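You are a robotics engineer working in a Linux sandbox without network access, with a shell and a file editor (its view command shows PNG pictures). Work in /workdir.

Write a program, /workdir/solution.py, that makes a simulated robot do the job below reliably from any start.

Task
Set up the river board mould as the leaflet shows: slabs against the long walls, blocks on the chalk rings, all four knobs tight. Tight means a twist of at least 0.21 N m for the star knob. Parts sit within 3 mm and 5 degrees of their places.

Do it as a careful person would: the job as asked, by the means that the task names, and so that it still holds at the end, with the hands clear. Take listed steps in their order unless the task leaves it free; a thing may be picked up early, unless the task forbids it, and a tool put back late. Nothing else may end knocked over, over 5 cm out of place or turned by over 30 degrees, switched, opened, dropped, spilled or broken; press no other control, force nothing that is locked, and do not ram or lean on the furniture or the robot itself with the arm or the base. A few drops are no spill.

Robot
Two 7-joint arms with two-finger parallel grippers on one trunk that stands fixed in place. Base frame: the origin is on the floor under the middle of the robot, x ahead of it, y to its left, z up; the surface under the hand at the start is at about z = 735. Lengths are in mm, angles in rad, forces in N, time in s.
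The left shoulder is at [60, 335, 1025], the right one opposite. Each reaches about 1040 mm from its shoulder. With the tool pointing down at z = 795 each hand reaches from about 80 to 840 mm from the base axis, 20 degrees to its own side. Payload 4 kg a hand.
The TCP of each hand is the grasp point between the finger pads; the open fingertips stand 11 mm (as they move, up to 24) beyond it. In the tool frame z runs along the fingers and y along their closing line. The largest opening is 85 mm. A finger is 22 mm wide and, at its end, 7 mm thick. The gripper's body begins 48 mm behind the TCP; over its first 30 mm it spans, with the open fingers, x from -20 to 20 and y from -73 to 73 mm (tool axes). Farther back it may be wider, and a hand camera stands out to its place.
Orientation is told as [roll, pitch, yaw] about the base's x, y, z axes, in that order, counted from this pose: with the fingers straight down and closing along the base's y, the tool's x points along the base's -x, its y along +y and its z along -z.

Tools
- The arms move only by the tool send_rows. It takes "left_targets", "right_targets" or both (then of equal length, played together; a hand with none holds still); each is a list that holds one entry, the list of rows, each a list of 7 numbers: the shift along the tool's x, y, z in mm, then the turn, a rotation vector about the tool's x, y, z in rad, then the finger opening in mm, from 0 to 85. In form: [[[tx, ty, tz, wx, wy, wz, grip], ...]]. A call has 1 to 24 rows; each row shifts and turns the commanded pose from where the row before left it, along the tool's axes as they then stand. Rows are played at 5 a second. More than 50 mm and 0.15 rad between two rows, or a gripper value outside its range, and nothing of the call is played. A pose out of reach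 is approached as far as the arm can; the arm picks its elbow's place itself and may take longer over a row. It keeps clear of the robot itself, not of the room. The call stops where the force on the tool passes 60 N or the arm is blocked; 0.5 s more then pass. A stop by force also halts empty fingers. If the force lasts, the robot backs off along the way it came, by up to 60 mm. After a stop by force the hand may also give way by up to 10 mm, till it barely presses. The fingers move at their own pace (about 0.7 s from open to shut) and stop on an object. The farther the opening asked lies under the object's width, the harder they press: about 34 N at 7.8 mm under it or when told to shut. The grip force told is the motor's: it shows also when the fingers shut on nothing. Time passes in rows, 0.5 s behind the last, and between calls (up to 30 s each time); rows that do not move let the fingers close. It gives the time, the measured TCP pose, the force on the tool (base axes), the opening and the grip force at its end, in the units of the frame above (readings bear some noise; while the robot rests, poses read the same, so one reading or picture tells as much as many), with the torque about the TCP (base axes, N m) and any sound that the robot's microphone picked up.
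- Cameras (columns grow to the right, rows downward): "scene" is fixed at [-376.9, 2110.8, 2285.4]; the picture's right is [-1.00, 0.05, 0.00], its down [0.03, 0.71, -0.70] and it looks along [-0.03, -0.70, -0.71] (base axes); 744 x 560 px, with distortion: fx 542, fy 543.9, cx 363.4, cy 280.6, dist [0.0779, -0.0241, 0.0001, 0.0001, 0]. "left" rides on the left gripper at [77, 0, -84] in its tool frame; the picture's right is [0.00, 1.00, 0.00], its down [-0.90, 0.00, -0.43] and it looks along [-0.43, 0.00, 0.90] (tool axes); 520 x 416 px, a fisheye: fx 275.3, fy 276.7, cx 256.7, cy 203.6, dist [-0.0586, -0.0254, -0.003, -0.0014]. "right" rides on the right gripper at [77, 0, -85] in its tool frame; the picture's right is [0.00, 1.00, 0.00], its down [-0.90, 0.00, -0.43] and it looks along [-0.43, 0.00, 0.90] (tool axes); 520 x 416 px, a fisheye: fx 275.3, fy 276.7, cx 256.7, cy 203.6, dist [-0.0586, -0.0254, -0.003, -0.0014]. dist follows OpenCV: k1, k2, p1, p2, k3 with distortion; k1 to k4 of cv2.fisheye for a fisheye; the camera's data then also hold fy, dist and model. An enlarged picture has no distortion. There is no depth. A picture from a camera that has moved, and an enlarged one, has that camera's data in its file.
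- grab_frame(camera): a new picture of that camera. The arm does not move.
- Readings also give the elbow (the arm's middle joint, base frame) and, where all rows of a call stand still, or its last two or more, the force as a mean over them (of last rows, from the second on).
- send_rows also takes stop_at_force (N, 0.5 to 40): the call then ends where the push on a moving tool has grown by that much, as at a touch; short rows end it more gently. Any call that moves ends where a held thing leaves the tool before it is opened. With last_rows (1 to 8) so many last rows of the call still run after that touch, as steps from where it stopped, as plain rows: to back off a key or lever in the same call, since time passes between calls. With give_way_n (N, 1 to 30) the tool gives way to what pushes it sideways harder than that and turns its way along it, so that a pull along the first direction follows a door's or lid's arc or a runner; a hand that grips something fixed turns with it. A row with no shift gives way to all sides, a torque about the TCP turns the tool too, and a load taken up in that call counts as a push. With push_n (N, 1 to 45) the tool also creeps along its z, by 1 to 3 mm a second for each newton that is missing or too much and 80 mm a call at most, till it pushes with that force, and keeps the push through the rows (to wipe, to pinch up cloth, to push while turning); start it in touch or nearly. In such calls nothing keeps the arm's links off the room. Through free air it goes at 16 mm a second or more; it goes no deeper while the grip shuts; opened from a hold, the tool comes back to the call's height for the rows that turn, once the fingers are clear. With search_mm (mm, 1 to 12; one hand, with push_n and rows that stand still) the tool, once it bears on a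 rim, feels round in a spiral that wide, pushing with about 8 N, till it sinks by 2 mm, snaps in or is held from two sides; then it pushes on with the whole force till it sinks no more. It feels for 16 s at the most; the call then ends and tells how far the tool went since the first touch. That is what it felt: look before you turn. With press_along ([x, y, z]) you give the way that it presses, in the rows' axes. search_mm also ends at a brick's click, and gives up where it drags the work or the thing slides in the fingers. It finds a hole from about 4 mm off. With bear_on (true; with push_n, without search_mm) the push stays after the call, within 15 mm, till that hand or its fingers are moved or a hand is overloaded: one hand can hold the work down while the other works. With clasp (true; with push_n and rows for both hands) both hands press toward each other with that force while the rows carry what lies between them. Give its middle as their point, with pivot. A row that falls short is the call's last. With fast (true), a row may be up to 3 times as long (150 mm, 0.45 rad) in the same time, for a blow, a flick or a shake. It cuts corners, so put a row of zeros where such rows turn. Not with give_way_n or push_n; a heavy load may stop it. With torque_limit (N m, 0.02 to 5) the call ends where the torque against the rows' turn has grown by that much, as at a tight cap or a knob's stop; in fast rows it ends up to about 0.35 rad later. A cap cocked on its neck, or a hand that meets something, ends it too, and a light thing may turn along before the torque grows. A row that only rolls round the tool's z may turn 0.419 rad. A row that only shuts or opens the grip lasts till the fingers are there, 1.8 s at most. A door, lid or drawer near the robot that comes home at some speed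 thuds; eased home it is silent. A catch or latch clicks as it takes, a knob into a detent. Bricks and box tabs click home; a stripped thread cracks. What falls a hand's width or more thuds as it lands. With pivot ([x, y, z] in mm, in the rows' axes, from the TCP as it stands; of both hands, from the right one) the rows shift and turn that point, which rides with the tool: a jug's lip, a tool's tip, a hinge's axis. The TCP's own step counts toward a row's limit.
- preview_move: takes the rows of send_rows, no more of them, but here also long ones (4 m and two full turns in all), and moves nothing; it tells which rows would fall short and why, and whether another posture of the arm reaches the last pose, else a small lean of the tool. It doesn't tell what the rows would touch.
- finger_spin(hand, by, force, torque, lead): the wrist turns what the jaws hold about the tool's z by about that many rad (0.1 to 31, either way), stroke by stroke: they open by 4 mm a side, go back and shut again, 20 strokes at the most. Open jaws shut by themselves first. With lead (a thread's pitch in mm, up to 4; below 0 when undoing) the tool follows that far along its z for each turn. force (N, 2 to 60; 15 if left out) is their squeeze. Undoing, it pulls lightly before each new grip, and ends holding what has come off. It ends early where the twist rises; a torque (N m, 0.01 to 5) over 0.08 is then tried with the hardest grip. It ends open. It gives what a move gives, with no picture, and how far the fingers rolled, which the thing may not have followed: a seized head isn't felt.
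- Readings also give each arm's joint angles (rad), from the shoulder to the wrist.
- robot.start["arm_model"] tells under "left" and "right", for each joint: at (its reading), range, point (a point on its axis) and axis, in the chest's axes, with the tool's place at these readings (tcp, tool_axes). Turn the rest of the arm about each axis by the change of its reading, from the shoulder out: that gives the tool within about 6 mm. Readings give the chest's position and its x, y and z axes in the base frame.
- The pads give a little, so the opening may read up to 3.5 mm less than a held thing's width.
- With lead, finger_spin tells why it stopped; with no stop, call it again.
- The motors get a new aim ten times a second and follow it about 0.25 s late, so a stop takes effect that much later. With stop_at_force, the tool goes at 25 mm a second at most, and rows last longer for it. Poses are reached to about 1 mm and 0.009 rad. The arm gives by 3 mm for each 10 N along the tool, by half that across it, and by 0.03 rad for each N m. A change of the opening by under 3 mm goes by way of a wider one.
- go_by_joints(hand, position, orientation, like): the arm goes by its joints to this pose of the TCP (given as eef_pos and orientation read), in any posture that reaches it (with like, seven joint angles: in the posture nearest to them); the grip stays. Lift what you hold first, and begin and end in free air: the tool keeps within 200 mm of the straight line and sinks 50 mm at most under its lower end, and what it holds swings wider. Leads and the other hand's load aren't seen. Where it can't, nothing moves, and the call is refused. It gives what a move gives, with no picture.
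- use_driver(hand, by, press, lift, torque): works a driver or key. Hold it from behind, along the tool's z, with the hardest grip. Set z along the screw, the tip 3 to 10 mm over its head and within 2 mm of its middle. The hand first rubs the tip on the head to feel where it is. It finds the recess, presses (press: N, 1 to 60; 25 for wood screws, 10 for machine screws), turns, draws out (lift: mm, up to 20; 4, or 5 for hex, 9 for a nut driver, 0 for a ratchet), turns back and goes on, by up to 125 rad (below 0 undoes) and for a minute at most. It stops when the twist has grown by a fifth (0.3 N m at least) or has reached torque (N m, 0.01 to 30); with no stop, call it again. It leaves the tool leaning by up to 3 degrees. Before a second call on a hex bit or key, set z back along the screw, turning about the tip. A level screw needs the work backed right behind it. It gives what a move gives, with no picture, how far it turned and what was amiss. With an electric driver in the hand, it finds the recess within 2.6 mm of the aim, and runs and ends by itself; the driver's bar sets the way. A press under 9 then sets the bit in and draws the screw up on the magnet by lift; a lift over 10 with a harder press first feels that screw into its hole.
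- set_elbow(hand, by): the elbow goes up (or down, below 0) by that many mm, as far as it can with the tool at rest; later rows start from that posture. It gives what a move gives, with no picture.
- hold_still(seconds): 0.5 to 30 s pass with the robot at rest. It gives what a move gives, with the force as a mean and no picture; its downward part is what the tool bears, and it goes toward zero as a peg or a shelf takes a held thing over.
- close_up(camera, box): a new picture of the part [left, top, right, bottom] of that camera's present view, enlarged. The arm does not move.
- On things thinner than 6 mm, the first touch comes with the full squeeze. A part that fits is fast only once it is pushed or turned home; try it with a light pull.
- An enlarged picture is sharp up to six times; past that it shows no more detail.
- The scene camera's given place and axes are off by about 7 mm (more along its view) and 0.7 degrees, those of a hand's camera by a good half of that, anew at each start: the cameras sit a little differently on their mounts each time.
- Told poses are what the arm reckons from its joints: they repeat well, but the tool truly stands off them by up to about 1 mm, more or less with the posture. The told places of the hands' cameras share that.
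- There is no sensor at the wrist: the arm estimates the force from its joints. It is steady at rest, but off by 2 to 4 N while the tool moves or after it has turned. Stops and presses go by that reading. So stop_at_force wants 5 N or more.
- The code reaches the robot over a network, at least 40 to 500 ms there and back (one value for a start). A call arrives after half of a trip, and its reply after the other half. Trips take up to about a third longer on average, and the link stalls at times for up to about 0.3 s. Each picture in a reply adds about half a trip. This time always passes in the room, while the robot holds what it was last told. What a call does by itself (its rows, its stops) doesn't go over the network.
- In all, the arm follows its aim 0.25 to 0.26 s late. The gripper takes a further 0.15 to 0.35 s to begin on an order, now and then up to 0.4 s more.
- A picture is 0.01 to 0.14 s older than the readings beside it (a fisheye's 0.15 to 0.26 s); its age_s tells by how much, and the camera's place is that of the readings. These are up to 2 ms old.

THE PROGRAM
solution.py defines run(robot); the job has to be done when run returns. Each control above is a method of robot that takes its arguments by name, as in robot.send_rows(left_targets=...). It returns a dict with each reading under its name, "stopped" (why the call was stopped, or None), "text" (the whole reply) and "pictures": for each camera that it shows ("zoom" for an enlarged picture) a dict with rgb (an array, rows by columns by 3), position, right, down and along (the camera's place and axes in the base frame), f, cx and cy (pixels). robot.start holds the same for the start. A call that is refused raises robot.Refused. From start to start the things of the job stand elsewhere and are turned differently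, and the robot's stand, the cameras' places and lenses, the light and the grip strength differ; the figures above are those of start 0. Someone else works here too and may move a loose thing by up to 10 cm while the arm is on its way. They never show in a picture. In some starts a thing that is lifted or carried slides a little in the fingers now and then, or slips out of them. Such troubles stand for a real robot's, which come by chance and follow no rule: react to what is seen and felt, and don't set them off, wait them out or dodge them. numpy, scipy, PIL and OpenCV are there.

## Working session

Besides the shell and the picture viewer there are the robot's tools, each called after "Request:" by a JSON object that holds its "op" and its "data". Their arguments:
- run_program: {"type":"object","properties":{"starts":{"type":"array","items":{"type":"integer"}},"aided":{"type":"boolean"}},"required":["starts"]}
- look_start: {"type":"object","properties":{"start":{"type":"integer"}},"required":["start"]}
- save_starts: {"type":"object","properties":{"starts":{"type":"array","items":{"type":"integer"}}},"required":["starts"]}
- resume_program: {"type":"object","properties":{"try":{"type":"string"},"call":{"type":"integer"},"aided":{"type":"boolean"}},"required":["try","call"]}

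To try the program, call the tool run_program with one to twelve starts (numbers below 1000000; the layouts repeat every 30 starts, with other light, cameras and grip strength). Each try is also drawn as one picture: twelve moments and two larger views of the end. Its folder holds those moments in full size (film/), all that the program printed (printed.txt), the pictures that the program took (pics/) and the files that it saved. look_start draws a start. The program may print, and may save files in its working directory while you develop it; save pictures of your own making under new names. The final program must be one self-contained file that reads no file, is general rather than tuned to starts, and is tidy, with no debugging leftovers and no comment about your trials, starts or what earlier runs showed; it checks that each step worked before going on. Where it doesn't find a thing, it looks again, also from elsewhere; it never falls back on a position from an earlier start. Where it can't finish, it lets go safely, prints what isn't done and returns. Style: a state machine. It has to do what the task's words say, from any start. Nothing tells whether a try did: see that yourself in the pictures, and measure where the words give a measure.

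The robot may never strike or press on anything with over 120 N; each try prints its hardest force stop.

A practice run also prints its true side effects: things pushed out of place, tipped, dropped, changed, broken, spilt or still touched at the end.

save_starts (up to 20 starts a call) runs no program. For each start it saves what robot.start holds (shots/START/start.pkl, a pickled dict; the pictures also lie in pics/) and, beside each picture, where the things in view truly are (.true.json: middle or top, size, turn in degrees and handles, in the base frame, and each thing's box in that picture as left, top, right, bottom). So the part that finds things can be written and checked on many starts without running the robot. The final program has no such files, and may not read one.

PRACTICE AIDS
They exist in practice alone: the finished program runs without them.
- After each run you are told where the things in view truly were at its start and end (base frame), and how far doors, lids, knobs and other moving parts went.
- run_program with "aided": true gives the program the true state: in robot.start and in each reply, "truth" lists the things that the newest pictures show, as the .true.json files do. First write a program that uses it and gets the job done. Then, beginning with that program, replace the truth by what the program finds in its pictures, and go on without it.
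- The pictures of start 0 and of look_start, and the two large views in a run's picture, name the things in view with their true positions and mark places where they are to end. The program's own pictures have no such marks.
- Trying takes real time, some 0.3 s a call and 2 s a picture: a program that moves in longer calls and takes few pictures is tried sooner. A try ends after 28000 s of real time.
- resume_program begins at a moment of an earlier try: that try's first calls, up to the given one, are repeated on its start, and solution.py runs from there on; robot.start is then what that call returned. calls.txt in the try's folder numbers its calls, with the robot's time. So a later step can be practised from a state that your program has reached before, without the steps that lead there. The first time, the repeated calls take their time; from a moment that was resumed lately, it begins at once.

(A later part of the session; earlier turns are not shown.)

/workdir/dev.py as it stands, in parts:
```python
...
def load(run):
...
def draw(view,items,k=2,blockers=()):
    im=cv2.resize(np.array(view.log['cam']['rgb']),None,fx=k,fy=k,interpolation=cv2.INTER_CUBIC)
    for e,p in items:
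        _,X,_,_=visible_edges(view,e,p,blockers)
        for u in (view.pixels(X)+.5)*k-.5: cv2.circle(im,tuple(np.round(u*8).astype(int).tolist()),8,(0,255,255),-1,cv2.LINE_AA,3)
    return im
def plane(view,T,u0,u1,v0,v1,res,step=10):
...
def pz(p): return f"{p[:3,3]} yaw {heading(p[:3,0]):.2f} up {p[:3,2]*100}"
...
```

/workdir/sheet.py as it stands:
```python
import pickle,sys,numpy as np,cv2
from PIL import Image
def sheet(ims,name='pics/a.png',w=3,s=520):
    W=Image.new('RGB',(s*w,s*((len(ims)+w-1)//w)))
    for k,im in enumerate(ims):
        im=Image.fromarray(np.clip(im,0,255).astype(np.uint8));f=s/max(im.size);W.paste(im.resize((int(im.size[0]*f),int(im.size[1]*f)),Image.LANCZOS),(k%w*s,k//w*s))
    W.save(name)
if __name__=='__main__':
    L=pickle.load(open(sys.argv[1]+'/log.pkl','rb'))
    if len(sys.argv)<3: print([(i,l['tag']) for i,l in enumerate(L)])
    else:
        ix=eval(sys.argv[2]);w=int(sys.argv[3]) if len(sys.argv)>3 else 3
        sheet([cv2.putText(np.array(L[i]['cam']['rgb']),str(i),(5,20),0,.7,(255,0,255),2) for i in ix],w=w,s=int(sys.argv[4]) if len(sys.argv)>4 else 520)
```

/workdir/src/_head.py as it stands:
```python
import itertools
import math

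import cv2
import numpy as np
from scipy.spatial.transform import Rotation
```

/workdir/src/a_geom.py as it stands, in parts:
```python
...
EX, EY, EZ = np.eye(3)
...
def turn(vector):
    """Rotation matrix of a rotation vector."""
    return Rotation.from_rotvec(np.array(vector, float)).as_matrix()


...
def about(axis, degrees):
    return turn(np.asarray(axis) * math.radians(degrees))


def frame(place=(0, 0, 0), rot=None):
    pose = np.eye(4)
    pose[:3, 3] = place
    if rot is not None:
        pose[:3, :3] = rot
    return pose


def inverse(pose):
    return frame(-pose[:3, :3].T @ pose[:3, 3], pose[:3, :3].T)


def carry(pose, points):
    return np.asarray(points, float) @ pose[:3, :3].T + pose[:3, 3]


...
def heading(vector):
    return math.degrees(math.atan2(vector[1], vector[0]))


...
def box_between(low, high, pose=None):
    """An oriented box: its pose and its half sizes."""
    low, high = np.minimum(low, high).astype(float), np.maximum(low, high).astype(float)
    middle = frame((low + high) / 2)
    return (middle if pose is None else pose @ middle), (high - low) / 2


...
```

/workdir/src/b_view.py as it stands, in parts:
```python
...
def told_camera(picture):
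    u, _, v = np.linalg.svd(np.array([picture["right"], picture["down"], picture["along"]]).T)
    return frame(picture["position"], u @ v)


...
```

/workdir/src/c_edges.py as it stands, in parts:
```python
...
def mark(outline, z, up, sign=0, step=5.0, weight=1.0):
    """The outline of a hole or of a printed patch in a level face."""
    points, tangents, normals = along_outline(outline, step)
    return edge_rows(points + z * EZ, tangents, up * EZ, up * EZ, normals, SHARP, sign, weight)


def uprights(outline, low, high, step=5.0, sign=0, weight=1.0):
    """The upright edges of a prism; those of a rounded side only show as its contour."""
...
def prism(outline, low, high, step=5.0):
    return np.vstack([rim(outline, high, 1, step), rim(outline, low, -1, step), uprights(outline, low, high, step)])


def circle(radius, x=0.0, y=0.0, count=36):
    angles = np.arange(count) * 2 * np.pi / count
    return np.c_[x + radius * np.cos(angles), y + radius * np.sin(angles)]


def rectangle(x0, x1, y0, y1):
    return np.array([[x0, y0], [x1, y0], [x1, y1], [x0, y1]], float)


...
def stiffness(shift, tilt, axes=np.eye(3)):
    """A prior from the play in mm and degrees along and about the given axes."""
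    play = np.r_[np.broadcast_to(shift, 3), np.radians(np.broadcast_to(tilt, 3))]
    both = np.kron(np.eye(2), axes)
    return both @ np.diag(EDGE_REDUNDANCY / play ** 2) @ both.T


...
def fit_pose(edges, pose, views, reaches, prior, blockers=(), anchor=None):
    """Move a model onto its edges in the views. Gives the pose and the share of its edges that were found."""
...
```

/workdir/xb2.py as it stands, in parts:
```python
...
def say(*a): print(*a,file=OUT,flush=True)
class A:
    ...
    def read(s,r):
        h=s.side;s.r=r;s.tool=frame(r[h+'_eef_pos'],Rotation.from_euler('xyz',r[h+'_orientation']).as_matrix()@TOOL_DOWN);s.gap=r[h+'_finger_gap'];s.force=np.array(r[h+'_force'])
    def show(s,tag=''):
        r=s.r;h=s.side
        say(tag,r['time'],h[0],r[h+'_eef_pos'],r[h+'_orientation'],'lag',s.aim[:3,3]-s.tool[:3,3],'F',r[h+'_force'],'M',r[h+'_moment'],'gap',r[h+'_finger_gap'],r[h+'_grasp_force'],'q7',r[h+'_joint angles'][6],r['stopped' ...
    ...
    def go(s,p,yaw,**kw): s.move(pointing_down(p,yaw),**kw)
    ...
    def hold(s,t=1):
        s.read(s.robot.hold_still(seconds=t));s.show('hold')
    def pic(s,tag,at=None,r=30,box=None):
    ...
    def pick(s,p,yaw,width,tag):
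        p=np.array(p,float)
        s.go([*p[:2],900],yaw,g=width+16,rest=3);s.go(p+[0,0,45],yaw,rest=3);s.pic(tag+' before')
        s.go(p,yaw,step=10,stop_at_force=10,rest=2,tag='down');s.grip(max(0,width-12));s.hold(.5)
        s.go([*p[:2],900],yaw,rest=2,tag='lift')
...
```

```bash
cd /workdir; grep -E "^(INSERT|search|PUSH|grip|down|hover)|^[0-9]" runs/007_start5/out.txt | sed 's/ q7 [-0-9.]*//' | cut -c1-260 | head -64; python3 sheet.py runs/007_start5;
```

```text
down 8.0 l [490.1, 175.1, 789.9] [0.002, -0.002, 0.0] lag [-0.1 -0.1  0.1] F [-1.2, -0.6, -0.4] M [0.16, 0.04, 0.04] gap 31.7 0.1  
grip 9.3 l [490.2, 175.2, 790.1] [0.002, -0.002, 0.0] lag [-0.2 -0.2 -0.1] F [-0.1, -0.3, 0.1] M [0.11, 0.13, 0.04] gap 16.1 26.1  
hover 16.6 l [462.3, -4.9, 873.3] [-0.002, -0.002, 1.565] lag [-0.3 -0.1 -0.3] F [-2.2, -3.0, -0.7] M [0.44, -0.04, 0.49] gap 16.1 26.0  
INSERT long want 805.0 22.6 l [462.5, -5.3, 805.9] [-0.002, -0.002, 1.565] lag [0. 0. 0.] F [-0.3, 0.9, 1.7] M [-0.27, 0.06, 0.05] gap 16.1 25.9 stopped in row 24 (left hand): the force on the tool changed by as much as was asked; the commanded pose now lies o
grip 25.0 l [462.5, -5.3, 806.0] [-0.002, -0.002, 1.565] lag [ 0.   0.  -0.1] F [0.5, 0.7, 0.4] M [-0.11, 0.11, -0.05] gap 30.5 0.1  
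down 35.6 l [488.9, 225.8, 789.9] [0.002, -0.002, -3.139] lag [ 1.1 -0.8  0.1] F [-0.8, -1.4, -1.1] M [0.25, -0.23, 0.17] gap 32.4 0.0  
grip 36.8 l [488.9, 225.8, 789.9] [0.002, -0.002, -3.139] lag [ 1.1 -0.8  0.1] F [-1.2, -1.2, -1.9] M [0.21, -0.39, 0.16] gap 16.1 25.9  
hover 44.2 l [597.4, -3.6, 873.7] [0.002, -0.002, 1.578] lag [ 0.6 -1.4 -0.7] F [-0.2, 1.3, -3.2] M [-0.13, -0.14, -0.05] gap 16.1 25.8  
INSERT long want 805.0 50.0 l [597.8, -4.1, 805.9] [0.0, 0.0, 1.578] lag [ 0.2 -0.9 -3.9] F [-0.9, 0.3, 6.0] M [0.01, 0.13, 0.1] gap 16.1 26.0  
grip 53.3 l [597.8, -4.0, 805.9] [0.002, 0.0, 1.578] lag [ 0.2 -1.  -3.9] F [0.2, -0.8, 0.5] M [0.13, 0.14, 0.02] gap 30.5 0.1  
down 63.9 l [387.3, 273.4, 789.4] [0.0, 0.002, 0.004] lag [ 1.7 -0.4  0.6] F [0.2, -0.8, 0.0] M [0.19, 0.02, 0.09] gap 28.3 0.2  
grip 65.1 l [387.4, 273.4, 789.5] [0.0, 0.0, 0.004] lag [ 1.6 -0.4  0.5] F [0.2, -0.4, 0.2] M [0.08, -0.01, 0.11] gap 12.0 26.1  
hover 71.6 l [529.4, 104.5, 851.0] [0.0, 0.0, 0.005] lag [ 0.6 -1.5  0. ] F [0.7, 0.3, -0.4] M [0.02, 0.06, 0.09] gap 12.0 25.9  
INSERT short want 805.0 76.3 l [529.3, 103.9, 805.5] [0.0, 0.002, 0.004] lag [0. 0. 0.] F [-1.2, -1.3, 0.8] M [0.15, -0.07, -0.08] gap 12.0 25.7 stopped in row 17 (left hand): the force on the tool changed by as much as was asked; the commanded pose now lies o
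grip 78.8 l [529.4, 103.9, 805.5] [0.0, 0.002, 0.004] lag [-0.1  0.   0. ] F [-0.5, -1.1, 0.7] M [0.1, -0.01, -0.09] gap 25.9 0.1  
down 88.2 l [550.7, 272.6, 789.4] [0.0, 0.0, 0.004] lag [0.3 0.4 0.6] F [-0.6, 1.2, -1.1] M [-0.17, -0.02, 0.01] gap 27.6 0.1  
grip 89.6 l [550.9, 272.9, 789.7] [0.0, 0.0, 0.004] lag [0.1 0.1 0.3] F [0.4, 0.5, -0.3] M [-0.06, 0.1, -0.01] gap 12.0 25.8  
hover 96.9 l [529.7, -112.9, 851.4] [0.0, 0.0, 0.003] lag [ 0.3 -0.1 -0.4] F [-0.8, 0.2, -2.0] M [0.02, -0.12, 0.12] gap 12.0 25.7  
INSERT short want 805.0 101.2 l [530.5, -113.3, 805.5] [0.0, 0.0, 0.003] lag [-0.5  0.3 -3.5] F [-2.3, 2.3, 5.9] M [-0.14, -0.11, 0.08] gap 12.0 26.0  
grip 104.1 l [530.5, -113.3, 805.5] [0.0, 0.0, 0.003] lag [-0.5  0.3 -3.5] F [-2.0, 0.8, 1.1] M [-0.08, -0.28, 0.03] gap 25.9 0.2  
down 116.8 r [522.1, -231.0, 783.2] [0.002, -0.002, 0.001] lag [-0.1  0.  -0.2] F [1.6, 1.0, -0.2] M [-0.08, 0.19, -0.02] gap 64.1 0.0  
grip 118.0 r [522.0, -231.1, 783.3] [0.002, -0.002, 0.001] lag [ 0.   0.1 -0.3] F [1.0, 0.3, 0.4] M [0.04, 0.02, 0.04] gap 48.5 25.5  
hover 125.6 r [504.5, -17.4, 844.2] [0.005, 0.0, -1.572] lag [ 0.5  0.4 -0.2] F [2.6, 0.5, 0.8] M [0.34, 0.31, 0.04] gap 48.5 26.0  
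INSERT slab want 798.0 128.7 r [505.2, -17.4, 824.0] [-0.002, 0.0, -1.571] lag [0. 0. 0.] F [-0.1, -0.1, -1.4] M [-0.04, -0.09, -0.24] gap 48.5 25.9 stopped in row 11 (right hand): the force on the tool changed by as much as was asked; the commanded pose now l
search 136.0 r [508.0, -15.9, 799.0] [0.002, -0.002, -1.571] lag [0. 0. 0.] F [0.7, 0.5, -1.3] M [-0.24, 0.1, 0.12] gap 48.5 25.6 stopped in row 4 (right hand): it sank and bears again, or is held from two sides; the commanded pose is now the measured one ['th
INSERT again 137.0 r [508.4, -15.5, 799.0] [0.002, -0.004, -1.571] lag [-0.4 -0.4 -4. ] F [-2.0, -2.1, 7.2] M [0.07, 0.02, -0.03] gap 48.5 25.5  
grip 140.3 r [509.0, -16.2, 799.3] [0.002, -0.004, -1.571] lag [-1.   0.3 -4.3] F [2.8, -0.9, 0.3] M [0.32, 0.08, -0.15] gap 53.5 0.0  
PUSH 150.6 r [529.0, -16.8, 798.7] [0.009, 0.002, -1.569] lag [0. 0. 0.] F [2.2, -0.9, 0.2] M [0.17, 0.17, -0.11] gap 0.0 19.5 stopped in row 13 (right hand): the force on the tool changed by as much as was asked; the commanded pose now lies on the row's line,
down 161.1 r [521.2, -311.4, 782.8] [0.002, -0.01, -3.14] lag [0.8 0.4 0.2] F [-1.1, 1.1, -0.2] M [0.05, -0.25, 0.17] gap 64.1 0.0  
grip 162.3 r [521.1, -311.4, 782.8] [0.0, -0.01, -3.14] lag [0.9 0.4 0.2] F [-1.5, 1.4, -0.4] M [0.07, -0.33, 0.17] gap 48.5 26.1  
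hover 169.8 r [556.4, 7.1, 843.0] [-0.012, -0.002, -1.574] lag [-0.4 -0.1  1. ] F [-3.8, 0.5, -2.7] M [0.03, -0.75, 0.1] gap 48.5 26.3  
INSERT slab want 798.0 172.6 r [557.0, 6.9, 824.7] [-0.01, -0.002, -1.576] lag [0. 0. 0.] F [0.8, 0.6, 1.4] M [-0.03, 0.2, 0.18] gap 48.5 26.0 stopped in row 9 (right hand): the force on the tool changed by as much as was asked; the commanded pose now lies on 
search 187.7 r [549.9, 8.1, 801.7] [-0.121, -0.014, -1.557] lag [0. 0. 0.] F [2.5, -1.7, 0.0] M [0.16, 0.49, -0.01] gap 48.5 25.9 stopped in row 4 (right hand): it sank and bears again, or is held from two sides; the commanded pose is now the measured one ['th
INSERT again 189.1 r [550.2, 7.6, 804.4] [-0.048, -0.005, -1.566] lag [0. 0. 0.] F [-2.0, 0.2, 2.7] M [0.09, 0.07, -0.08] gap 48.5 25.3 stopped in row 3 (right hand): the force on the tool changed by as much as was asked; the commanded pose now lies on the row
grip 191.6 r [550.0, 7.7, 804.2] [-0.038, -0.009, -1.565] lag [ 0.2 -0.1  0.2] F [-2.4, 0.8, 0.9] M [-0.1, -0.18, 0.02] gap 52.8 0.0  
PUSH 199.8 r [529.5, 7.5, 814.5] [0.007, 0.0, -1.573] lag [0. 0. 0.] F [0.1, -0.9, 2.0] M [0.23, 0.22, -0.17] gap 0.0 20.5 stopped in row 4 (right hand): the force on the tool changed by as much as was asked; the commanded pose now lies on the row's line, as f
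down 210.3 r [384.7, -152.8, 780.4] [0.0, 0.006, 0.002] lag [1.3 0.8 0.6] F [0.3, -0.5, -0.1] M [-0.09, 0.09, -0.08] gap 40.1 0.0  
grip 211.7 r [384.7, -152.8, 780.4] [0.0, 0.006, 0.002] lag [1.3 0.8 0.6] F [0.5, -0.6, -0.2] M [-0.02, 0.13, -0.1] gap 23.5 25.7  
hover 218.2 r [487.2, -60.4, 827.6] [-0.002, 0.003, 0.002] lag [0.8 0.4 0.4] F [0.1, -0.2, -0.4] M [-0.01, -0.1, -0.16] gap 23.5 25.9  
INSERT block want 818.0 220.5 r [487.4, -60.4, 818.5] [-0.002, 0.003, 0.002] lag [0. 0. 0.] F [-0.6, 0.2, 1.3] M [0.01, -0.11, 0.09] gap 23.5 26.2 stopped in row 5 (right hand): the force on the tool changed by as much as was asked; the commanded pose now lies
grip 223.1 r [487.5, -60.4, 818.5] [-0.002, 0.003, 0.002] lag [-0.1  0.   0. ] F [-0.5, 0.2, 1.0] M [0.0, -0.12, 0.08] gap 34.3 0.1  
down 232.2 r [395.4, -86.6, 780.5] [-0.001, 0.0, 0.0] lag [ 0.6 -0.4  0.5] F [-0.7, 0.3, -0.9] M [0.17, -0.14, 0.03] gap 40.3 0.0  
grip 233.4 r [395.4, -86.6, 780.7] [-0.001, -0.002, 0.0] lag [ 0.6 -0.4  0.3] F [-0.2, 0.2, -0.4] M [0.12, -0.11, 0.04] gap 24.0 25.7  
hover 239.6 r [571.7, -60.1, 827.7] [-0.001, -0.002, 0.0] lag [0.3 0.1 0.3] F [0.3, -1.2, 0.5] M [0.26, -0.08, -0.01] gap 24.0 26.1  
INSERT block want 818.0 241.6 r [572.0, -60.1, 818.4] [0.0, -0.003, 0.0] lag [ 0.   0.1 -3.4] F [-2.1, 0.6, 6.3] M [-0.2, -0.3, 0.07] gap 24.0 25.8  
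grip 244.7 r [572.0, -60.0, 818.5] [-0.001, -0.002, 0.0] lag [ 0.   0.  -3.5] F [-2.2, 1.1, 1.7] M [-0.27, -0.4, 0.01] gap 33.6 0.0  
down 254.4 r [385.8, 24.7, 780.5] [-0.001, 0.0, 0.0] lag [0.2 0.3 0.5] F [-1.5, -0.3, 2.2] M [-0.28, -0.16, -0.02] gap 39.6 0.1  
grip 255.8 r [385.8, 24.8, 780.7] [-0.001, -0.002, 0.0] lag [0.2 0.2 0.3] F [-1.2, -0.7, 2.3] M [-0.23, -0.07, 0.01] gap 23.5 26.1  
hover 261.7 r [487.2, 49.8, 827.7] [-0.002, -0.002, 0.0] lag [0.8 0.2 0.3] F [-0.2, -0.7, 1.8] M [0.0, 0.0, -0.08] gap 23.5 26.0  
INSERT block want 818.0 263.7 r [487.8, 50.3, 818.5] [0.0, -0.002, 0.0] lag [ 0.2 -0.3 -3.5] F [-1.0, -0.8, 6.2] M [0.0, 0.24, 0.23] gap 23.5 25.9  
grip 266.6 r [487.8, 50.3, 818.5] [-0.002, -0.002, 0.0] lag [ 0.2 -0.3 -3.5] F [0.0, 0.6, -0.2] M [-0.09, 0.22, 0.23] gap 34.3 0.2  
down 275.7 r [410.9, 130.3, 780.8] [-0.002, -0.002, 0.0] lag [ 0.1 -0.3  0.2] F [1.8, 0.9, 0.3] M [0.05, 0.44, -0.05] gap 40.3 0.1  
grip 276.9 r [410.9, 130.3, 780.8] [-0.002, -0.002, 0.0] lag [ 0.1 -0.3  0.2] F [1.6, 0.9, 0.7] M [0.04, 0.4, -0.08] gap 23.5 25.4  
hover 283.2 r [571.4, 50.2, 828.1] [-0.002, -0.002, 0.0] lag [ 0.6 -0.2 -0.1] F [0.1, 0.1, -0.6] M [0.19, 0.3, 0.15] gap 23.5 26.3  
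INSERT block want 818.0 285.1 r [571.7, 50.3, 818.8] [-0.002, -0.002, 0.0] lag [ 0.3 -0.3 -3.8] F [-1.2, -1.8, 4.9] M [-0.02, 0.18, -0.1] gap 23.5 25.8  
grip 288.0 r [571.7, 50.2, 818.7] [-0.002, 0.0, 0.0] lag [ 0.3 -0.2 -3.7] F [-0.3, -0.6, -0.3] M [-0.07, 0.14, -0.1] gap 34.3 0.0  
down 298.7 r [508.9, -381.0, 778.6] [-0.003, -0.002, 0.0] lag [1.1 0.  0.4] F [0.7, 0.0, -0.1] M [-0.03, 0.4, 0.32] gap 40.3 0.0  
grip 299.9 r [508.9, -381.1, 778.9] [-0.003, -0.002, 0.0] lag [1.1 0.1 0.1] F [-0.4, 0.1, -0.3] M [0.07, 0.2, 0.27] gap 24.0 25.8  
hover 307.2 r [529.4, -59.6, 861.4] [0.0, 0.0, -0.002] lag [ 0.6 -0.4  0.6] F [0.3, 0.0, -0.4] M [-0.07, -0.09, 0.22] gap 24.0 26.2  
INSERT bar want 834.0 309.3 r [529.5, -59.5, 855.5] [0.0, 0.0, -0.002] lag [0. 0. 0.] F [-0.3, 1.0, -1.9] M [-0.15, 0.12, -0.14] gap 24.0 26.0 stopped in row 6 (right hand): the force on the tool changed by as much as was asked; the commanded pose now lies on 
search 313.4 r [529.0, -58.8, 834.9] [-0.002, -0.005, -0.002] lag [0. 0. 0.] F [0.5, 0.4, -2.0] M [-0.05, 0.35, 0.12] gap 24.0 25.8 stopped in row 4 (right hand): it sank and bears again, or is held from two sides; the commanded pose is now the measured one ['
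INSERT again 314.4 r [529.1, -58.8, 834.8] [0.0, -0.005, -0.002] lag [-0.1  0.  -3.8] F [-2.4, -1.2, 4.8] M [-0.1, -0.25, -0.09] gap 24.0 26.1  
grip 317.4 r [529.1, -58.8, 834.8] [0.0, -0.005, -0.002] lag [-0.1  0.  -3.8] F [-0.1, -0.9, 0.2] M [0.1, -0.05, -0.08] gap 36.5 0.1  
down 329.2 l [509.0, 325.7, 778.1] [-0.005, 0.002, 0.004] lag [ 1.  -0.7  0.9] F [1.3, 0.8, 0.6] M [-0.02, 0.3, -0.29] gap 40.1 0.0  
[(0, 'long before'), (1, 'long hover'), (2, 'long hoverz'), (3, 'long in'), (4, 'long before'), (5, 'long hover'), (6, 'long hoverz'), (7, 'long in'), (8, 'short before'), (9, 'short hover'), (10, 'short hoverz'), (11, 'short in'), (12, 'short before'), (13, 'short hover'), (14, 'short hoverz'), (15, 'short in'), (16, 'slab before'), (17, 'slab hover'), (18, 'slab hoverz'), (19, 'slab in'), (20, 'after'), (21, 'after'), (22, 'slab before'), (23, 'slab hover'), (24, 'slab hoverz'), (25, 'slab in'), (26, 'after'), (27, 'after'), (28, 'block before'), (29, 'block hover'), (30, 'block hoverz'), (31, 'block in'), (32, 'block before'), (33, 'block hover'), (34, 'block hoverz'), (35, 'block in'), (36, 'block before'), (37, 'block hover'), (38, 'block hoverz'), (39, 'block in'), (40, 'block before'), (41, 'block hover'), (42, 'block hoverz'), (43, 'block in'), (44, 'bar before'), (45, 'bar hover'), (46, 'bar hoverz'), (47, 'bar in'), (48, 'bar before'), (49, 'bar hover'), (50, 'bar hoverz'), (51, 'bar in'), (52, 'after')]
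```

```bash
cd /workdir; grep -E "^(INSERT slab|search)" runs/007_start5/out.txt | head -2| cut -c150-900; tail -1 runs/007_start5/out.txt; python3 sheet.py runs/007_start5 "[1,2,9,10,17,19,20,23,27,30,45,46]" 4 440
```

```text
q7 0.67 stopped in row 11 (right hand): the force on the tool changed by as much as was asked; the commanded pose now lies on the row's line, as far along as the tool got ["stopped in row 11 (right hand): the force on the tool changed by as much as was asked; the commanded pose now lies on the row's line, as far along as the tool got"]
row 4 (right hand): it sank and bears again, or is held from two sides; the commanded pose is now the measured one ['the right tool went since the first touch: [3.1, 0.8, -24.9]', 'stopped in row 4 (right hand): it sank and bears again, or is held from two sides; the commanded pose is now the measured one']
487.0189154148102
```

View /workdir/pics/a.png

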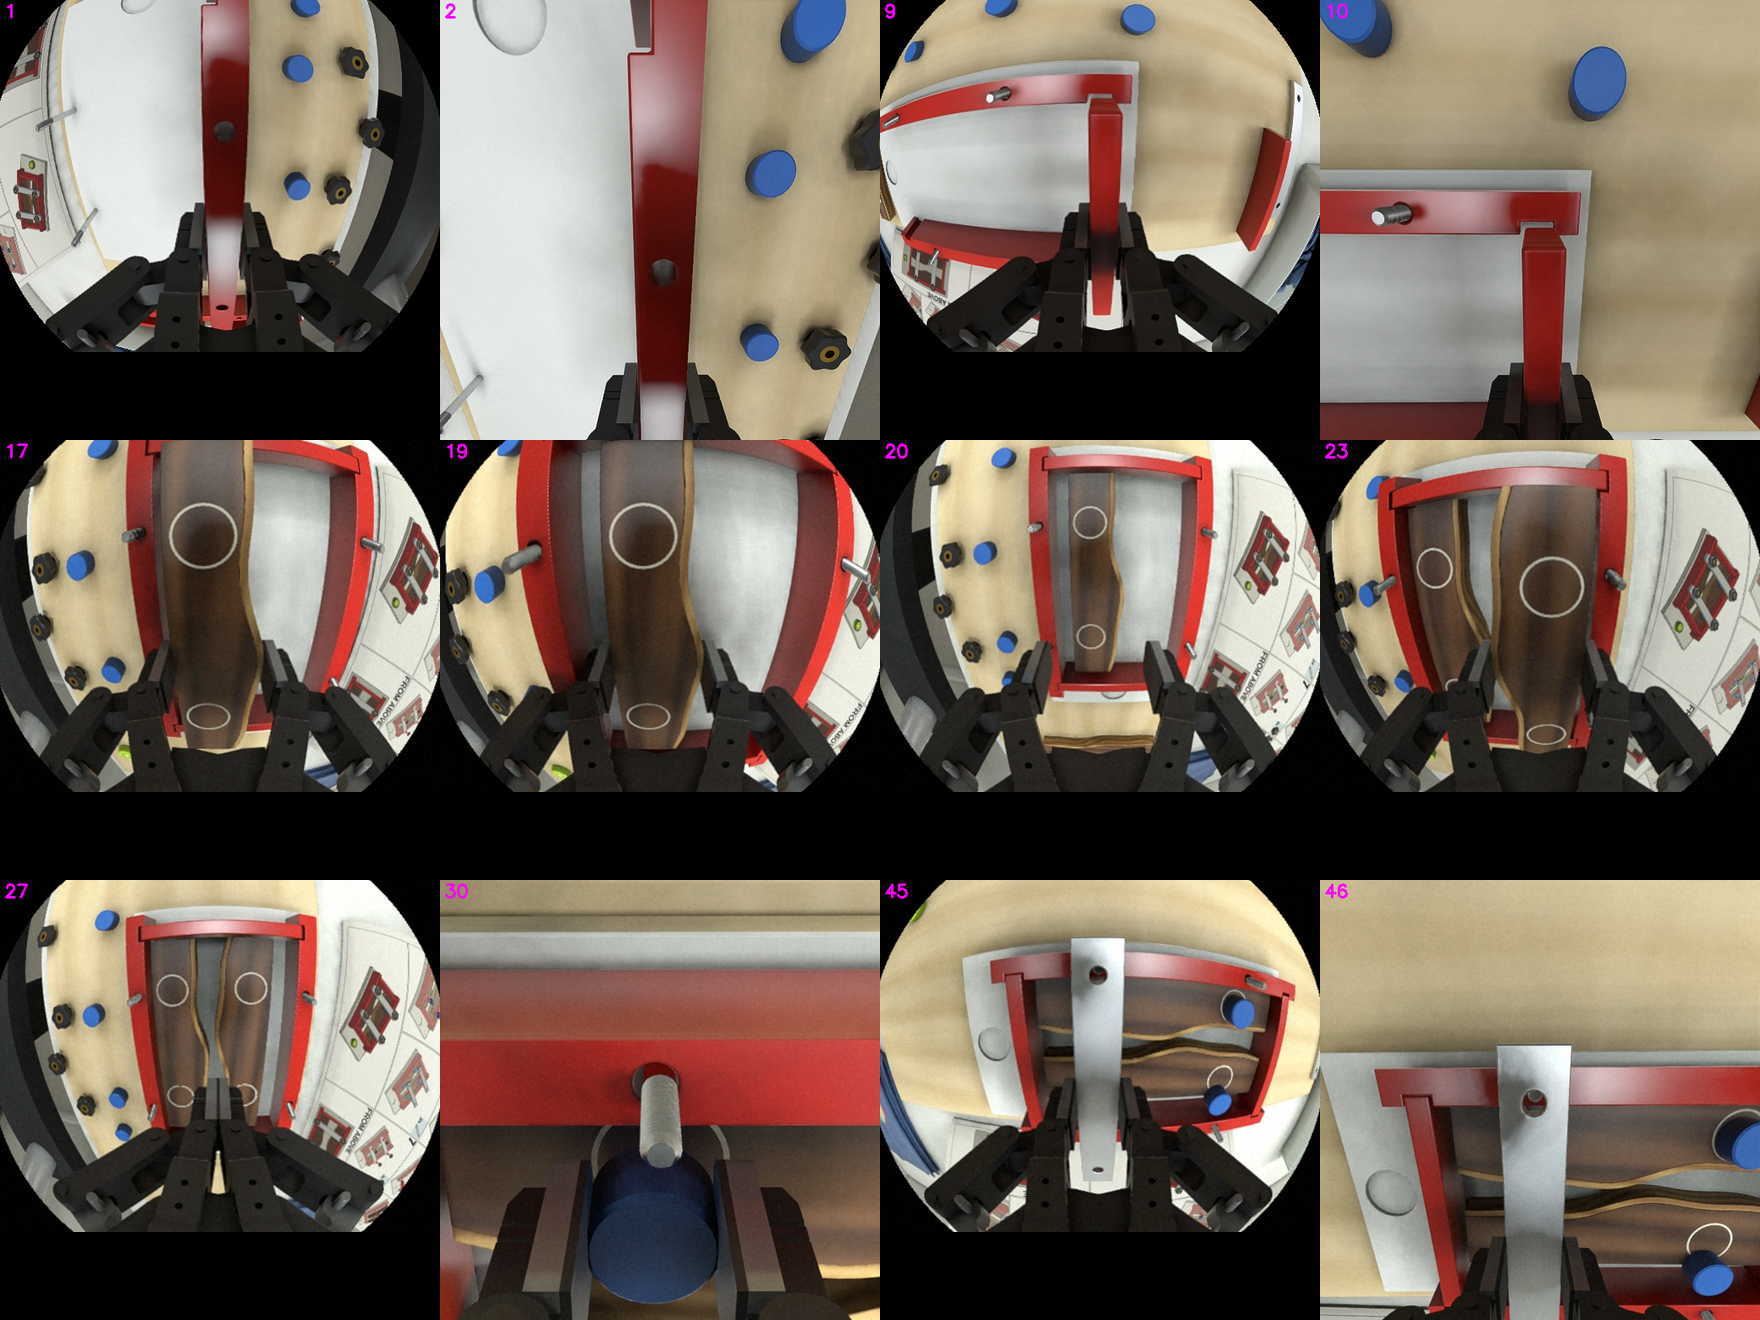

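```bash
cd /workdir; tail -2 runs/007_start5/calls.txt; cat > x4.py <<'E'
def run(robot):
    l,r=A(robot,'left'),A(robot,'right');t0=time.time()
    r.pick([338,-103,785],0,28,'knob')
    r.go([461.5,-60,900],0);r.go([461.5,-60,870],0,rest=5);r.pic('knob hover',box=[190,130,330,290])
    r.go([461.5,-60,850],0,step=3,stop_at_force=6,tag='touch');r.hold(.5);r.pic('knob on',box=[190,130,330,290])
    say(time.time()-t0)
    for by in (3.14,31,31,31):
        r.read(robot.finger_spin(hand='right',by=by,force=15,torque=0.3,lead=1.0));r.aim=r.tool.copy();r.show('spin');say(time.time()-t0)
        r.pic('knob spun',box=[190,130,330,290])
    say(r.r['text'])
E
cat > xr.py <<'E'
_A=A
class A(_A):
    def __init__(s,robot,side):
        s.robot=robot;s.side=side
        f=robot.grab_frame(camera=side);r=robot.hold_still(seconds=.5)
        s.read(r);s.aim=s.tool.copy();s.opening=min(85,s.gap)
        s.lens=f['pictures'][side]
        s.told_mount=inverse(s.tool)@told_camera(s.lens);s.mount=s.told_mount.copy()
E
cat src/_head.py src/a_geom.py src/b_view.py xb2.py xr.py x4.py > solution.py
```

```text
235 359.4 s send_rows
236 359.5 s grab_frame
```

Request:
{"op": "resume_program", "data": {"try": "runs/007_start5", "call": 235}}

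```text
start 5: the program ran to its end; ended at 582 s after 25 calls; force stops 0; side effects: none; picture: runs/008_start5/film.png
truly, at the start (base frame, mm): long mould wall middle [490.0, 175.0, 773.0], turned -180.0 degrees; short mould wall middle [389.0, 273.0, 773.0], turned 0.0 degrees; live-edge walnut slab middle [510.0, -232.0, 764.0], turned 0.0 degrees; clamp bar middle [510.0, 325.0, 758.0], turned 0.0 degrees; long mould wall middle [490.0, 225.0, 773.0], turned -180.0 degrees; short mould wall middle [551.0, 273.0, 773.0], turned 0.0 degrees; live-edge walnut slab middle [510.0, -312.0, 764.0], turned 0.0 degrees; clamp bar middle [510.0, -381.0, 758.0], turned 0.0 degrees; hold-down block middle [411.0, 130.0, 762.0], turned -32.0 degrees; hold-down block middle [386.0, 25.0, 762.0], turned -11.0 degrees; hold-down block middle [396.0, -87.0, 762.0], turned 69.0 degrees; hold-down block middle [386.0, -152.0, 762.0], turned 127.0 degrees; round spirit level middle [355.0, -276.0, 760.0], turned 63.0 degrees; star knob middle [315.0, 139.0, 763.0], turned 76.0 degrees; star knob middle [338.0, 29.0, 763.0], turned -90.0 degrees; star knob middle [307.0, -36.0, 763.0], turned 102.0 degrees
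truly, at the end (base frame, mm): long mould wall middle [460.0, -6.0, 789.0], turned -90.0 degrees; short mould wall middle [529.0, 104.0, 789.0], turned 1.0 degrees; live-edge walnut slab middle [493.0, -4.0, 780.0], turned -90.0 degrees; clamp bar middle [529.0, 49.0, 814.0], turned 0.0 degrees; long mould wall middle [598.0, -4.0, 789.0], turned 90.0 degrees; short mould wall middle [527.0, -113.0, 789.0], turned 1.0 degrees; live-edge walnut slab middle [546.0, -3.0, 780.0], turned 87.0 degrees; clamp bar middle [531.0, -60.0, 814.0], turned 0.0 degrees; hold-down block middle [571.0, 49.0, 800.0], turned -34.0 degrees; hold-down block middle [488.0, 50.0, 800.0], turned -11.0 degrees; hold-down block middle [578.0, -60.0, 781.0], turned 87.0 degrees; hold-down block middle [489.0, -61.0, 800.0], turned 126.0 degrees; round spirit level middle [355.0, -276.0, 760.0], turned 63.0 degrees; star knob middle [315.0, 139.0, 763.0], turned 76.0 degrees; star knob middle [338.0, 29.0, 763.0], turned -90.0 degrees; star knob middle [307.0, -36.0, 763.0], turned 102.0 degrees
```

```bash
cd /workdir; cut -c1-420 runs/008_start5/out.txt | head -24;  python3 sheet.py runs/008_start5 "[1,2,3,4,5,6]" 3 400
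```

```text
move 364.4 r [338.3, -104.6, 899.6] [-0.005, -0.002, 0.005] lag [-0.3  1.6  0.4] F [-2.0, -0.1, 1.8] M [0.29, -0.32, -0.14] gap 44.4 0.0 q7 1.965  
move 366.0 r [337.2, -104.3, 829.3] [-0.005, -0.002, 0.005] lag [0.8 1.3 0.7] F [0.5, -0.2, 0.9] M [0.12, 0.2, -0.36] gap 44.4 0.0 q7 1.817  
down 368.9 r [337.9, -104.5, 784.5] [-0.005, 0.0, 0.005] lag [0.1 1.5 0.5] F [-1.9, -1.2, -0.1] M [0.17, -0.26, 0.34] gap 44.4 0.0 q7 1.714  
grip 370.3 r [338.0, -104.5, 784.6] [-0.005, -0.002, 0.005] lag [0.  1.5 0.4] F [-2.0, -1.2, -0.1] M [0.17, -0.29, 0.29] gap 31.9 25.7 q7 1.714  
hold 371.4 r [337.9, -104.5, 784.6] [-0.005, -0.002, 0.005] lag [0.1 1.5 0.4] F [-1.9, -1.1, -0.1] M [0.21, -0.28, 0.28] gap 31.9 25.8 q7 1.714  
lift 373.1 r [337.6, -104.1, 899.8] [-0.005, -0.002, 0.005] lag [0.4 1.1 0.2] F [-3.1, 0.3, 0.2] M [0.16, -0.4, 0.22] gap 31.9 25.4 q7 1.958  
move 374.5 r [461.4, -60.7, 899.1] [-0.007, 0.002, 0.005] lag [0.1 0.7 0.9] F [-3.8, -0.3, 0.5] M [0.2, -0.53, -0.03] gap 31.9 26.3 q7 2.077  
move 376.3 r [461.6, -61.2, 869.5] [-0.005, -0.002, 0.005] lag [-0.1  1.2  0.5] F [-2.0, -0.5, 0.9] M [0.0, -0.37, 0.22] gap 31.9 26.1 q7 2.046  
touch 378.0 r [461.7, -61.0, 861.6] [-0.005, -0.002, 0.005] lag [0. 0. 0.] F [0.1, -0.6, 0.4] M [0.32, -0.06, -0.06] gap 31.9 26.0 q7 2.039 stopped in row 5 (right hand): the force on the tool changed by as much as was asked; the commanded pose now lies on the row's line, as far along as the tool got ["stopped in row 5 (right hand): the force on the tool changed by as much as was asked; the commanded pose now lies on
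hold 379.1 r [461.8, -60.9, 861.6] [-0.005, -0.002, 0.005] lag [-0.1 -0.1  0. ] F [0.5, -0.8, 0.3] M [0.32, -0.03, -0.05] gap 31.9 26.1 q7 2.039  
17.99308943748474
spin 388.2 r [461.8, -59.9, 861.0] [0.0, 0.002, -3.138] lag [0. 0. 0.] F [4.5, 1.5, -1.6] M [0.62, 0.74, 0.01] gap 48.0 0.1 q7 -0.564  ['fingers rolled: 3.142', 'strokes: 2']
33.689231872558594
spin 453.4 r [461.1, -59.8, 858.3] [0.01, -0.001, 0.183] lag [0. 0. 0.] F [0.0, 0.0, -1.7] M [0.17, -0.03, 0.0] gap 48.0 0.2 q7 -3.025  ['fingers rolled: 15.533', 'strokes: 6']
150.74163484573364
spin 514.3 r [461.8, -59.2, 857.7] [-0.002, -0.007, 0.187] lag [0. 0. 0.] F [-0.4, -0.9, 0.3] M [0.4, -0.1, 0.01] gap 48.0 0.2 q7 -3.035  ['fingers rolled: 12.566', 'strokes: 5']
249.34948897361755
spin 582.2 r [460.5, -59.4, 857.7] [-0.01, 0.012, -3.061] lag [0. 0. 0.] F [4.1, 1.6, -1.8] M [0.53, 0.79, -0.11] gap 48.0 0.0 q7 -0.515 the twist at the wrist rose to the torque asked for ['fingers rolled: 10.542', 'strokes: 6', 'stopped: the twist at the wrist rose to the torque asked for']
357.91089844703674
time: 582.2
left_eef_pos: [450.0, 300.0, 1000.0]
left_orientation: [0.0, -0.002, 0.176]
left_force: [0.8, 1.0, 0.9]
left_mean force: [0.96, 0.78, 0.72]
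```

View /workdir/pics/a.png

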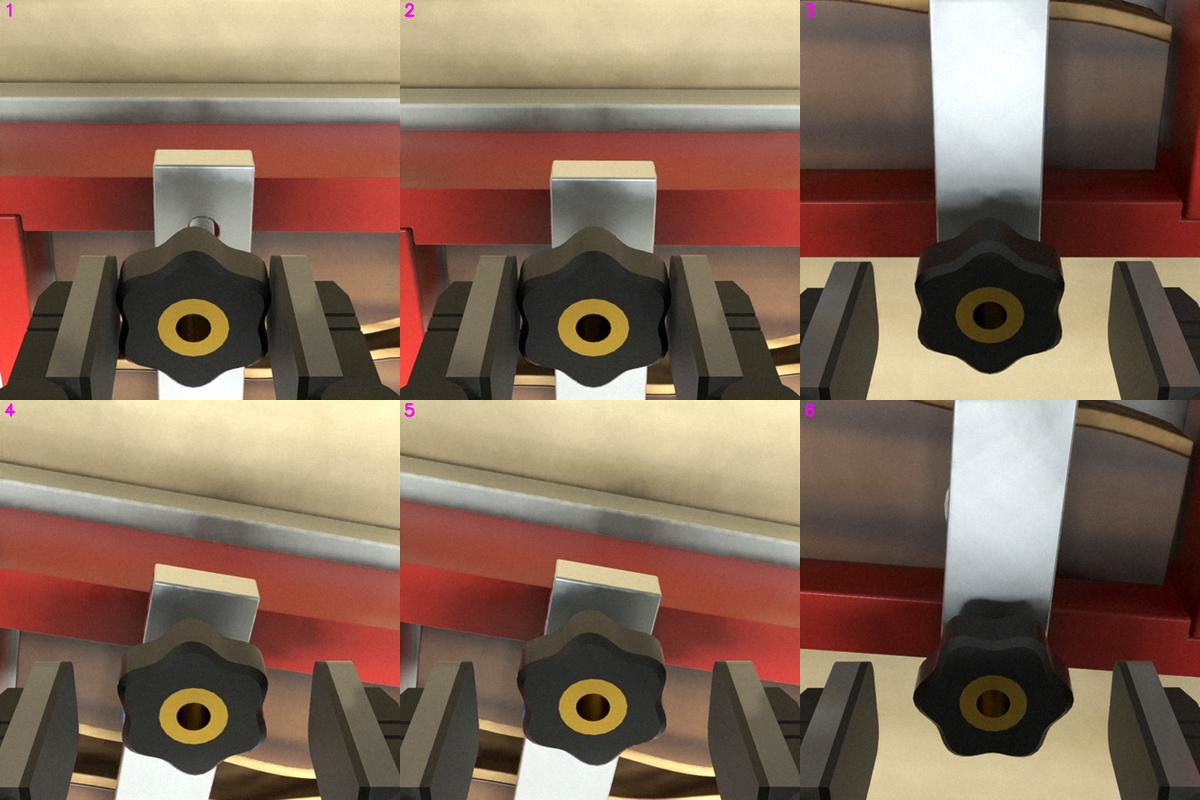

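```bash
cd /workdir; cat > src/d_parts.py <<'E'
# ---------------------------------------------------------------- the kit and the gripper, in mm

TABLE_Z, BOARD_Z, PLATE_Z = 735.0, 753.0, 769.0
WALL_HEIGHT, SLAB_HEIGHT, BAR_HEIGHT = 40.0, 22.0, 10.0
STUD_X, STUD_Y, STUD_HEIGHT = 68.0, 55.0, 61.0
STUDS = [(sx * STUD_X, sy * STUD_Y) for sy in (-1, 1) for sx in (-1, 1)]
GROOVE_Y, RECESS_Y, RECESS_DEPTH = 108.0, -152.0, 3.0
PLATE_OUTLINE = rectangle(-85, 85, -175, 135)
SLAB_BACK, RING_Y = -23.0, -5.0
LIVE_EDGE = [(100, 15.3), (90, 17.5), (80, 19.3), (70, 20.7), (60, 21.3), (50, 21.5), (40, 22.3), (30, 24.0),
             (20, 25.3), (10, 25.3), (0, 24.0), (-10, 21.0), (-20, 17.0), (-30, 14.3), (-40, 14.0), (-50, 14.7),
             (-60, 15.3), (-80, 15.5), (-100, 15.3)]
FINGER_THICKNESS = 13.5


def tip_reach(gap):
    """How far the fingertips stand beyond the TCP at an opening."""
    return min(24.3, math.sqrt(56.9 ** 2 - (gap / 2 - 5.4) ** 2) - 32.1)


def gripper_boxes(gap):
    """The gripper, the wrist and the camera as boxes in the tool frame; the first four are the fingers."""
    tip, half = tip_reach(gap), gap / 2
    sided = [([-11, half, tip - 38], [11, half + 7.5, tip]),
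             ([-9, half + 7, tip - 38], [9, half + FINGER_THICKNESS, tip - 5]),
             ([-19.5, half, tip - 56], [19.5, half + 16, tip - 38]),
             ([-14, half + 10, tip - 56], [14, half + 28, tip - 38]),
             ([-19.5, min(half, 8), -90], [19.5, 61 + 0.15 * gap, tip - 56])]
    boxes = [box_between(np.multiply(low, [1, s, 1]), np.multiply(high, [1, s, 1]))
             for low, high in sided for s in (-1, 1)]
    return boxes + [box_between([-32, -42, -100], [32, 42, -64]), box_between([-46, -46, -300], [46, 46, -100])]


CAMERA_BOX = box_between([40, -16, -118], [100, 16, -74])


def plate_edges(studs_from=3.0):
    studs = [uprights(circle(2.8, x, y), studs_from, STUD_HEIGHT - 3, 2.5) for x, y in STUDS]
    return np.vstack([rim(PLATE_OUTLINE, 0, 1, 8, sign=-1), mark(circle(17, 0, RECESS_Y), 0, 1, sign=1)] + studs)


def long_wall_edges():
    notches = [(sx * x, y) for sx in (1, -1) for x, y in [(115, 8), (115, 3), (101, 3), (101, 8)][::sx]]
    outline = np.array([(-125, -8), (125, -8), (125, 8)] + notches + [(-125, 8)], float)
    holes = [mark(circle(4, x, 0, 16), 20 * up, up) for x in (-STUD_Y, STUD_Y) for up in (-1, 1)]
    edges = np.vstack([prism(outline, -20, 20, 3.5)] + holes)
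    edges[(np.abs(edges[:, 0]) > 100) | (edges[:, 3] ** 2 < 0.99), 17] = 2.0
    return edges


def bar_edges():
    holes = [mark(circle(4.3, x, 0, 20), 5 * up, up, sign=1) for x in (-STUD_X, STUD_X) for up in (-1, 1)]
    return np.vstack([prism(rectangle(-86, 86, -12, 12), -5, 5, 4)] + holes)


def slab_edges():
    outline = np.array([(-100, SLAB_BACK), (100, SLAB_BACK)] + LIVE_EDGE, float)
    rings = [mark(circle(radius, x, RING_Y), 11, 1, sign)
             for x in (-STUD_Y, STUD_Y) for radius, sign in ((13.0, 1), (14.3, -1))]
    return np.vstack([prism(outline, -11, 11, 5)] + rings)


def star_outline(inset=0.0):
    angles = np.arange(72) * np.pi / 36
    radii = 14.7 - inset + 1.3 * np.cos(6 * angles)
    return np.c_[radii * np.cos(angles), radii * np.sin(angles)]


def knob_edges():
    star, hub = star_outline(), circle(9)
    return np.vstack([rim(star, 9, 1), rim(star, 0, -1), uprights(star, 0, 9, 1.2), rim(hub, -10, -1),
                      uprights(hub, -10, -2, 1.2), mark(circle(7), 10, 1, sign=-1, weight=2),
                      mark(circle(3.1, count=16), 10, 1, sign=1, weight=2), mark(circle(3.1, count=16), -10, -1, sign=1)])


def round_edges(radius, half, bevel):
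    side = circle(radius, count=48)
    return np.vstack([rim(side, half - bevel, 1), rim(side, -half, -1), uprights(side, -half, half - bevel, 1.5)])


def level_edges():
    return np.vstack([round_edges(16, 7.5, 1.0), mark(circle(3.7, count=16), 7.5, 1, sign=-1),
                      mark(circle(7.2), 7.5, 1, sign=-1), mark(circle(7.7), 7.5, 1, sign=1)])


E
cat > geo5.py <<'E'
from dev import *
V,arms=load('runs/008_start5')
d=np.load('d5r.npy');arms['right'].mount=arms['right'].told_mount@frame(d[3:],turn(d[:3]))
E=knob_edges();ims=[]
for i in range(0,7):
    v=V[i];best=None
    for dz in (0,3,6,9):
      for yaw in (0,20,40):
        p=frame(carry(v.tool,[0,0,22+dz]),about(EZ,heading(v.tool[:3,0])+yaw)) if i else frame([338,-103,763])
        p,q=fit_pose(E,p,[v],[3,2,1,.6,.4],stiffness(5,[1,1,30]))
        if best is None or q>best[1]:best=p,q
    print(i,pz(best[0]),round(best[1],2),v.tool[:3,3]);ims.append(draw(v,[(E,best[0])]))
    if i==2: top=plane(v,best[0]@frame([0,0,10]),-20,20,-20,20,.08,5)
sheet([ims[1],ims[6],top])
E
python3 geo5.py
```

```text
0 [ 338.   -102.66  761.35] yaw 0.05 up [  0.66  -0.28 100.  ] 0.84 [ 337.49 -104.27  829.55]
1 [459.69 -61.21 849.29] yaw -179.96 up [  0.1   -0.29 100.  ] 0.85 [461.57 -60.8  869.93]
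2 [460.26 -61.04 841.41] yaw -119.95 up [ -0.08   0.3  100.  ] 0.83 [462.17 -60.59 861.93]
3 [462.22 -59.42 835.97] yaw 0.42 up [  0.2   -0.21 100.  ] 0.85 [461.12 -60.56 861.54]
4 [459.68 -59.78 833.75] yaw -107.84 up [  0.25  -0.28 100.  ] 0.81 [461.02 -59.42 858.57]
5 [459.7  -59.67 831.5 ] yaw -166.09 up [  0.29  -0.33 100.  ] 0.8 [461.99 -58.81 857.76]
6 [462.34 -59.76 830.16] yaw 34.23 up [  0.39   0.13 100.  ] 0.84 [459.96 -60.56 857.88]
```

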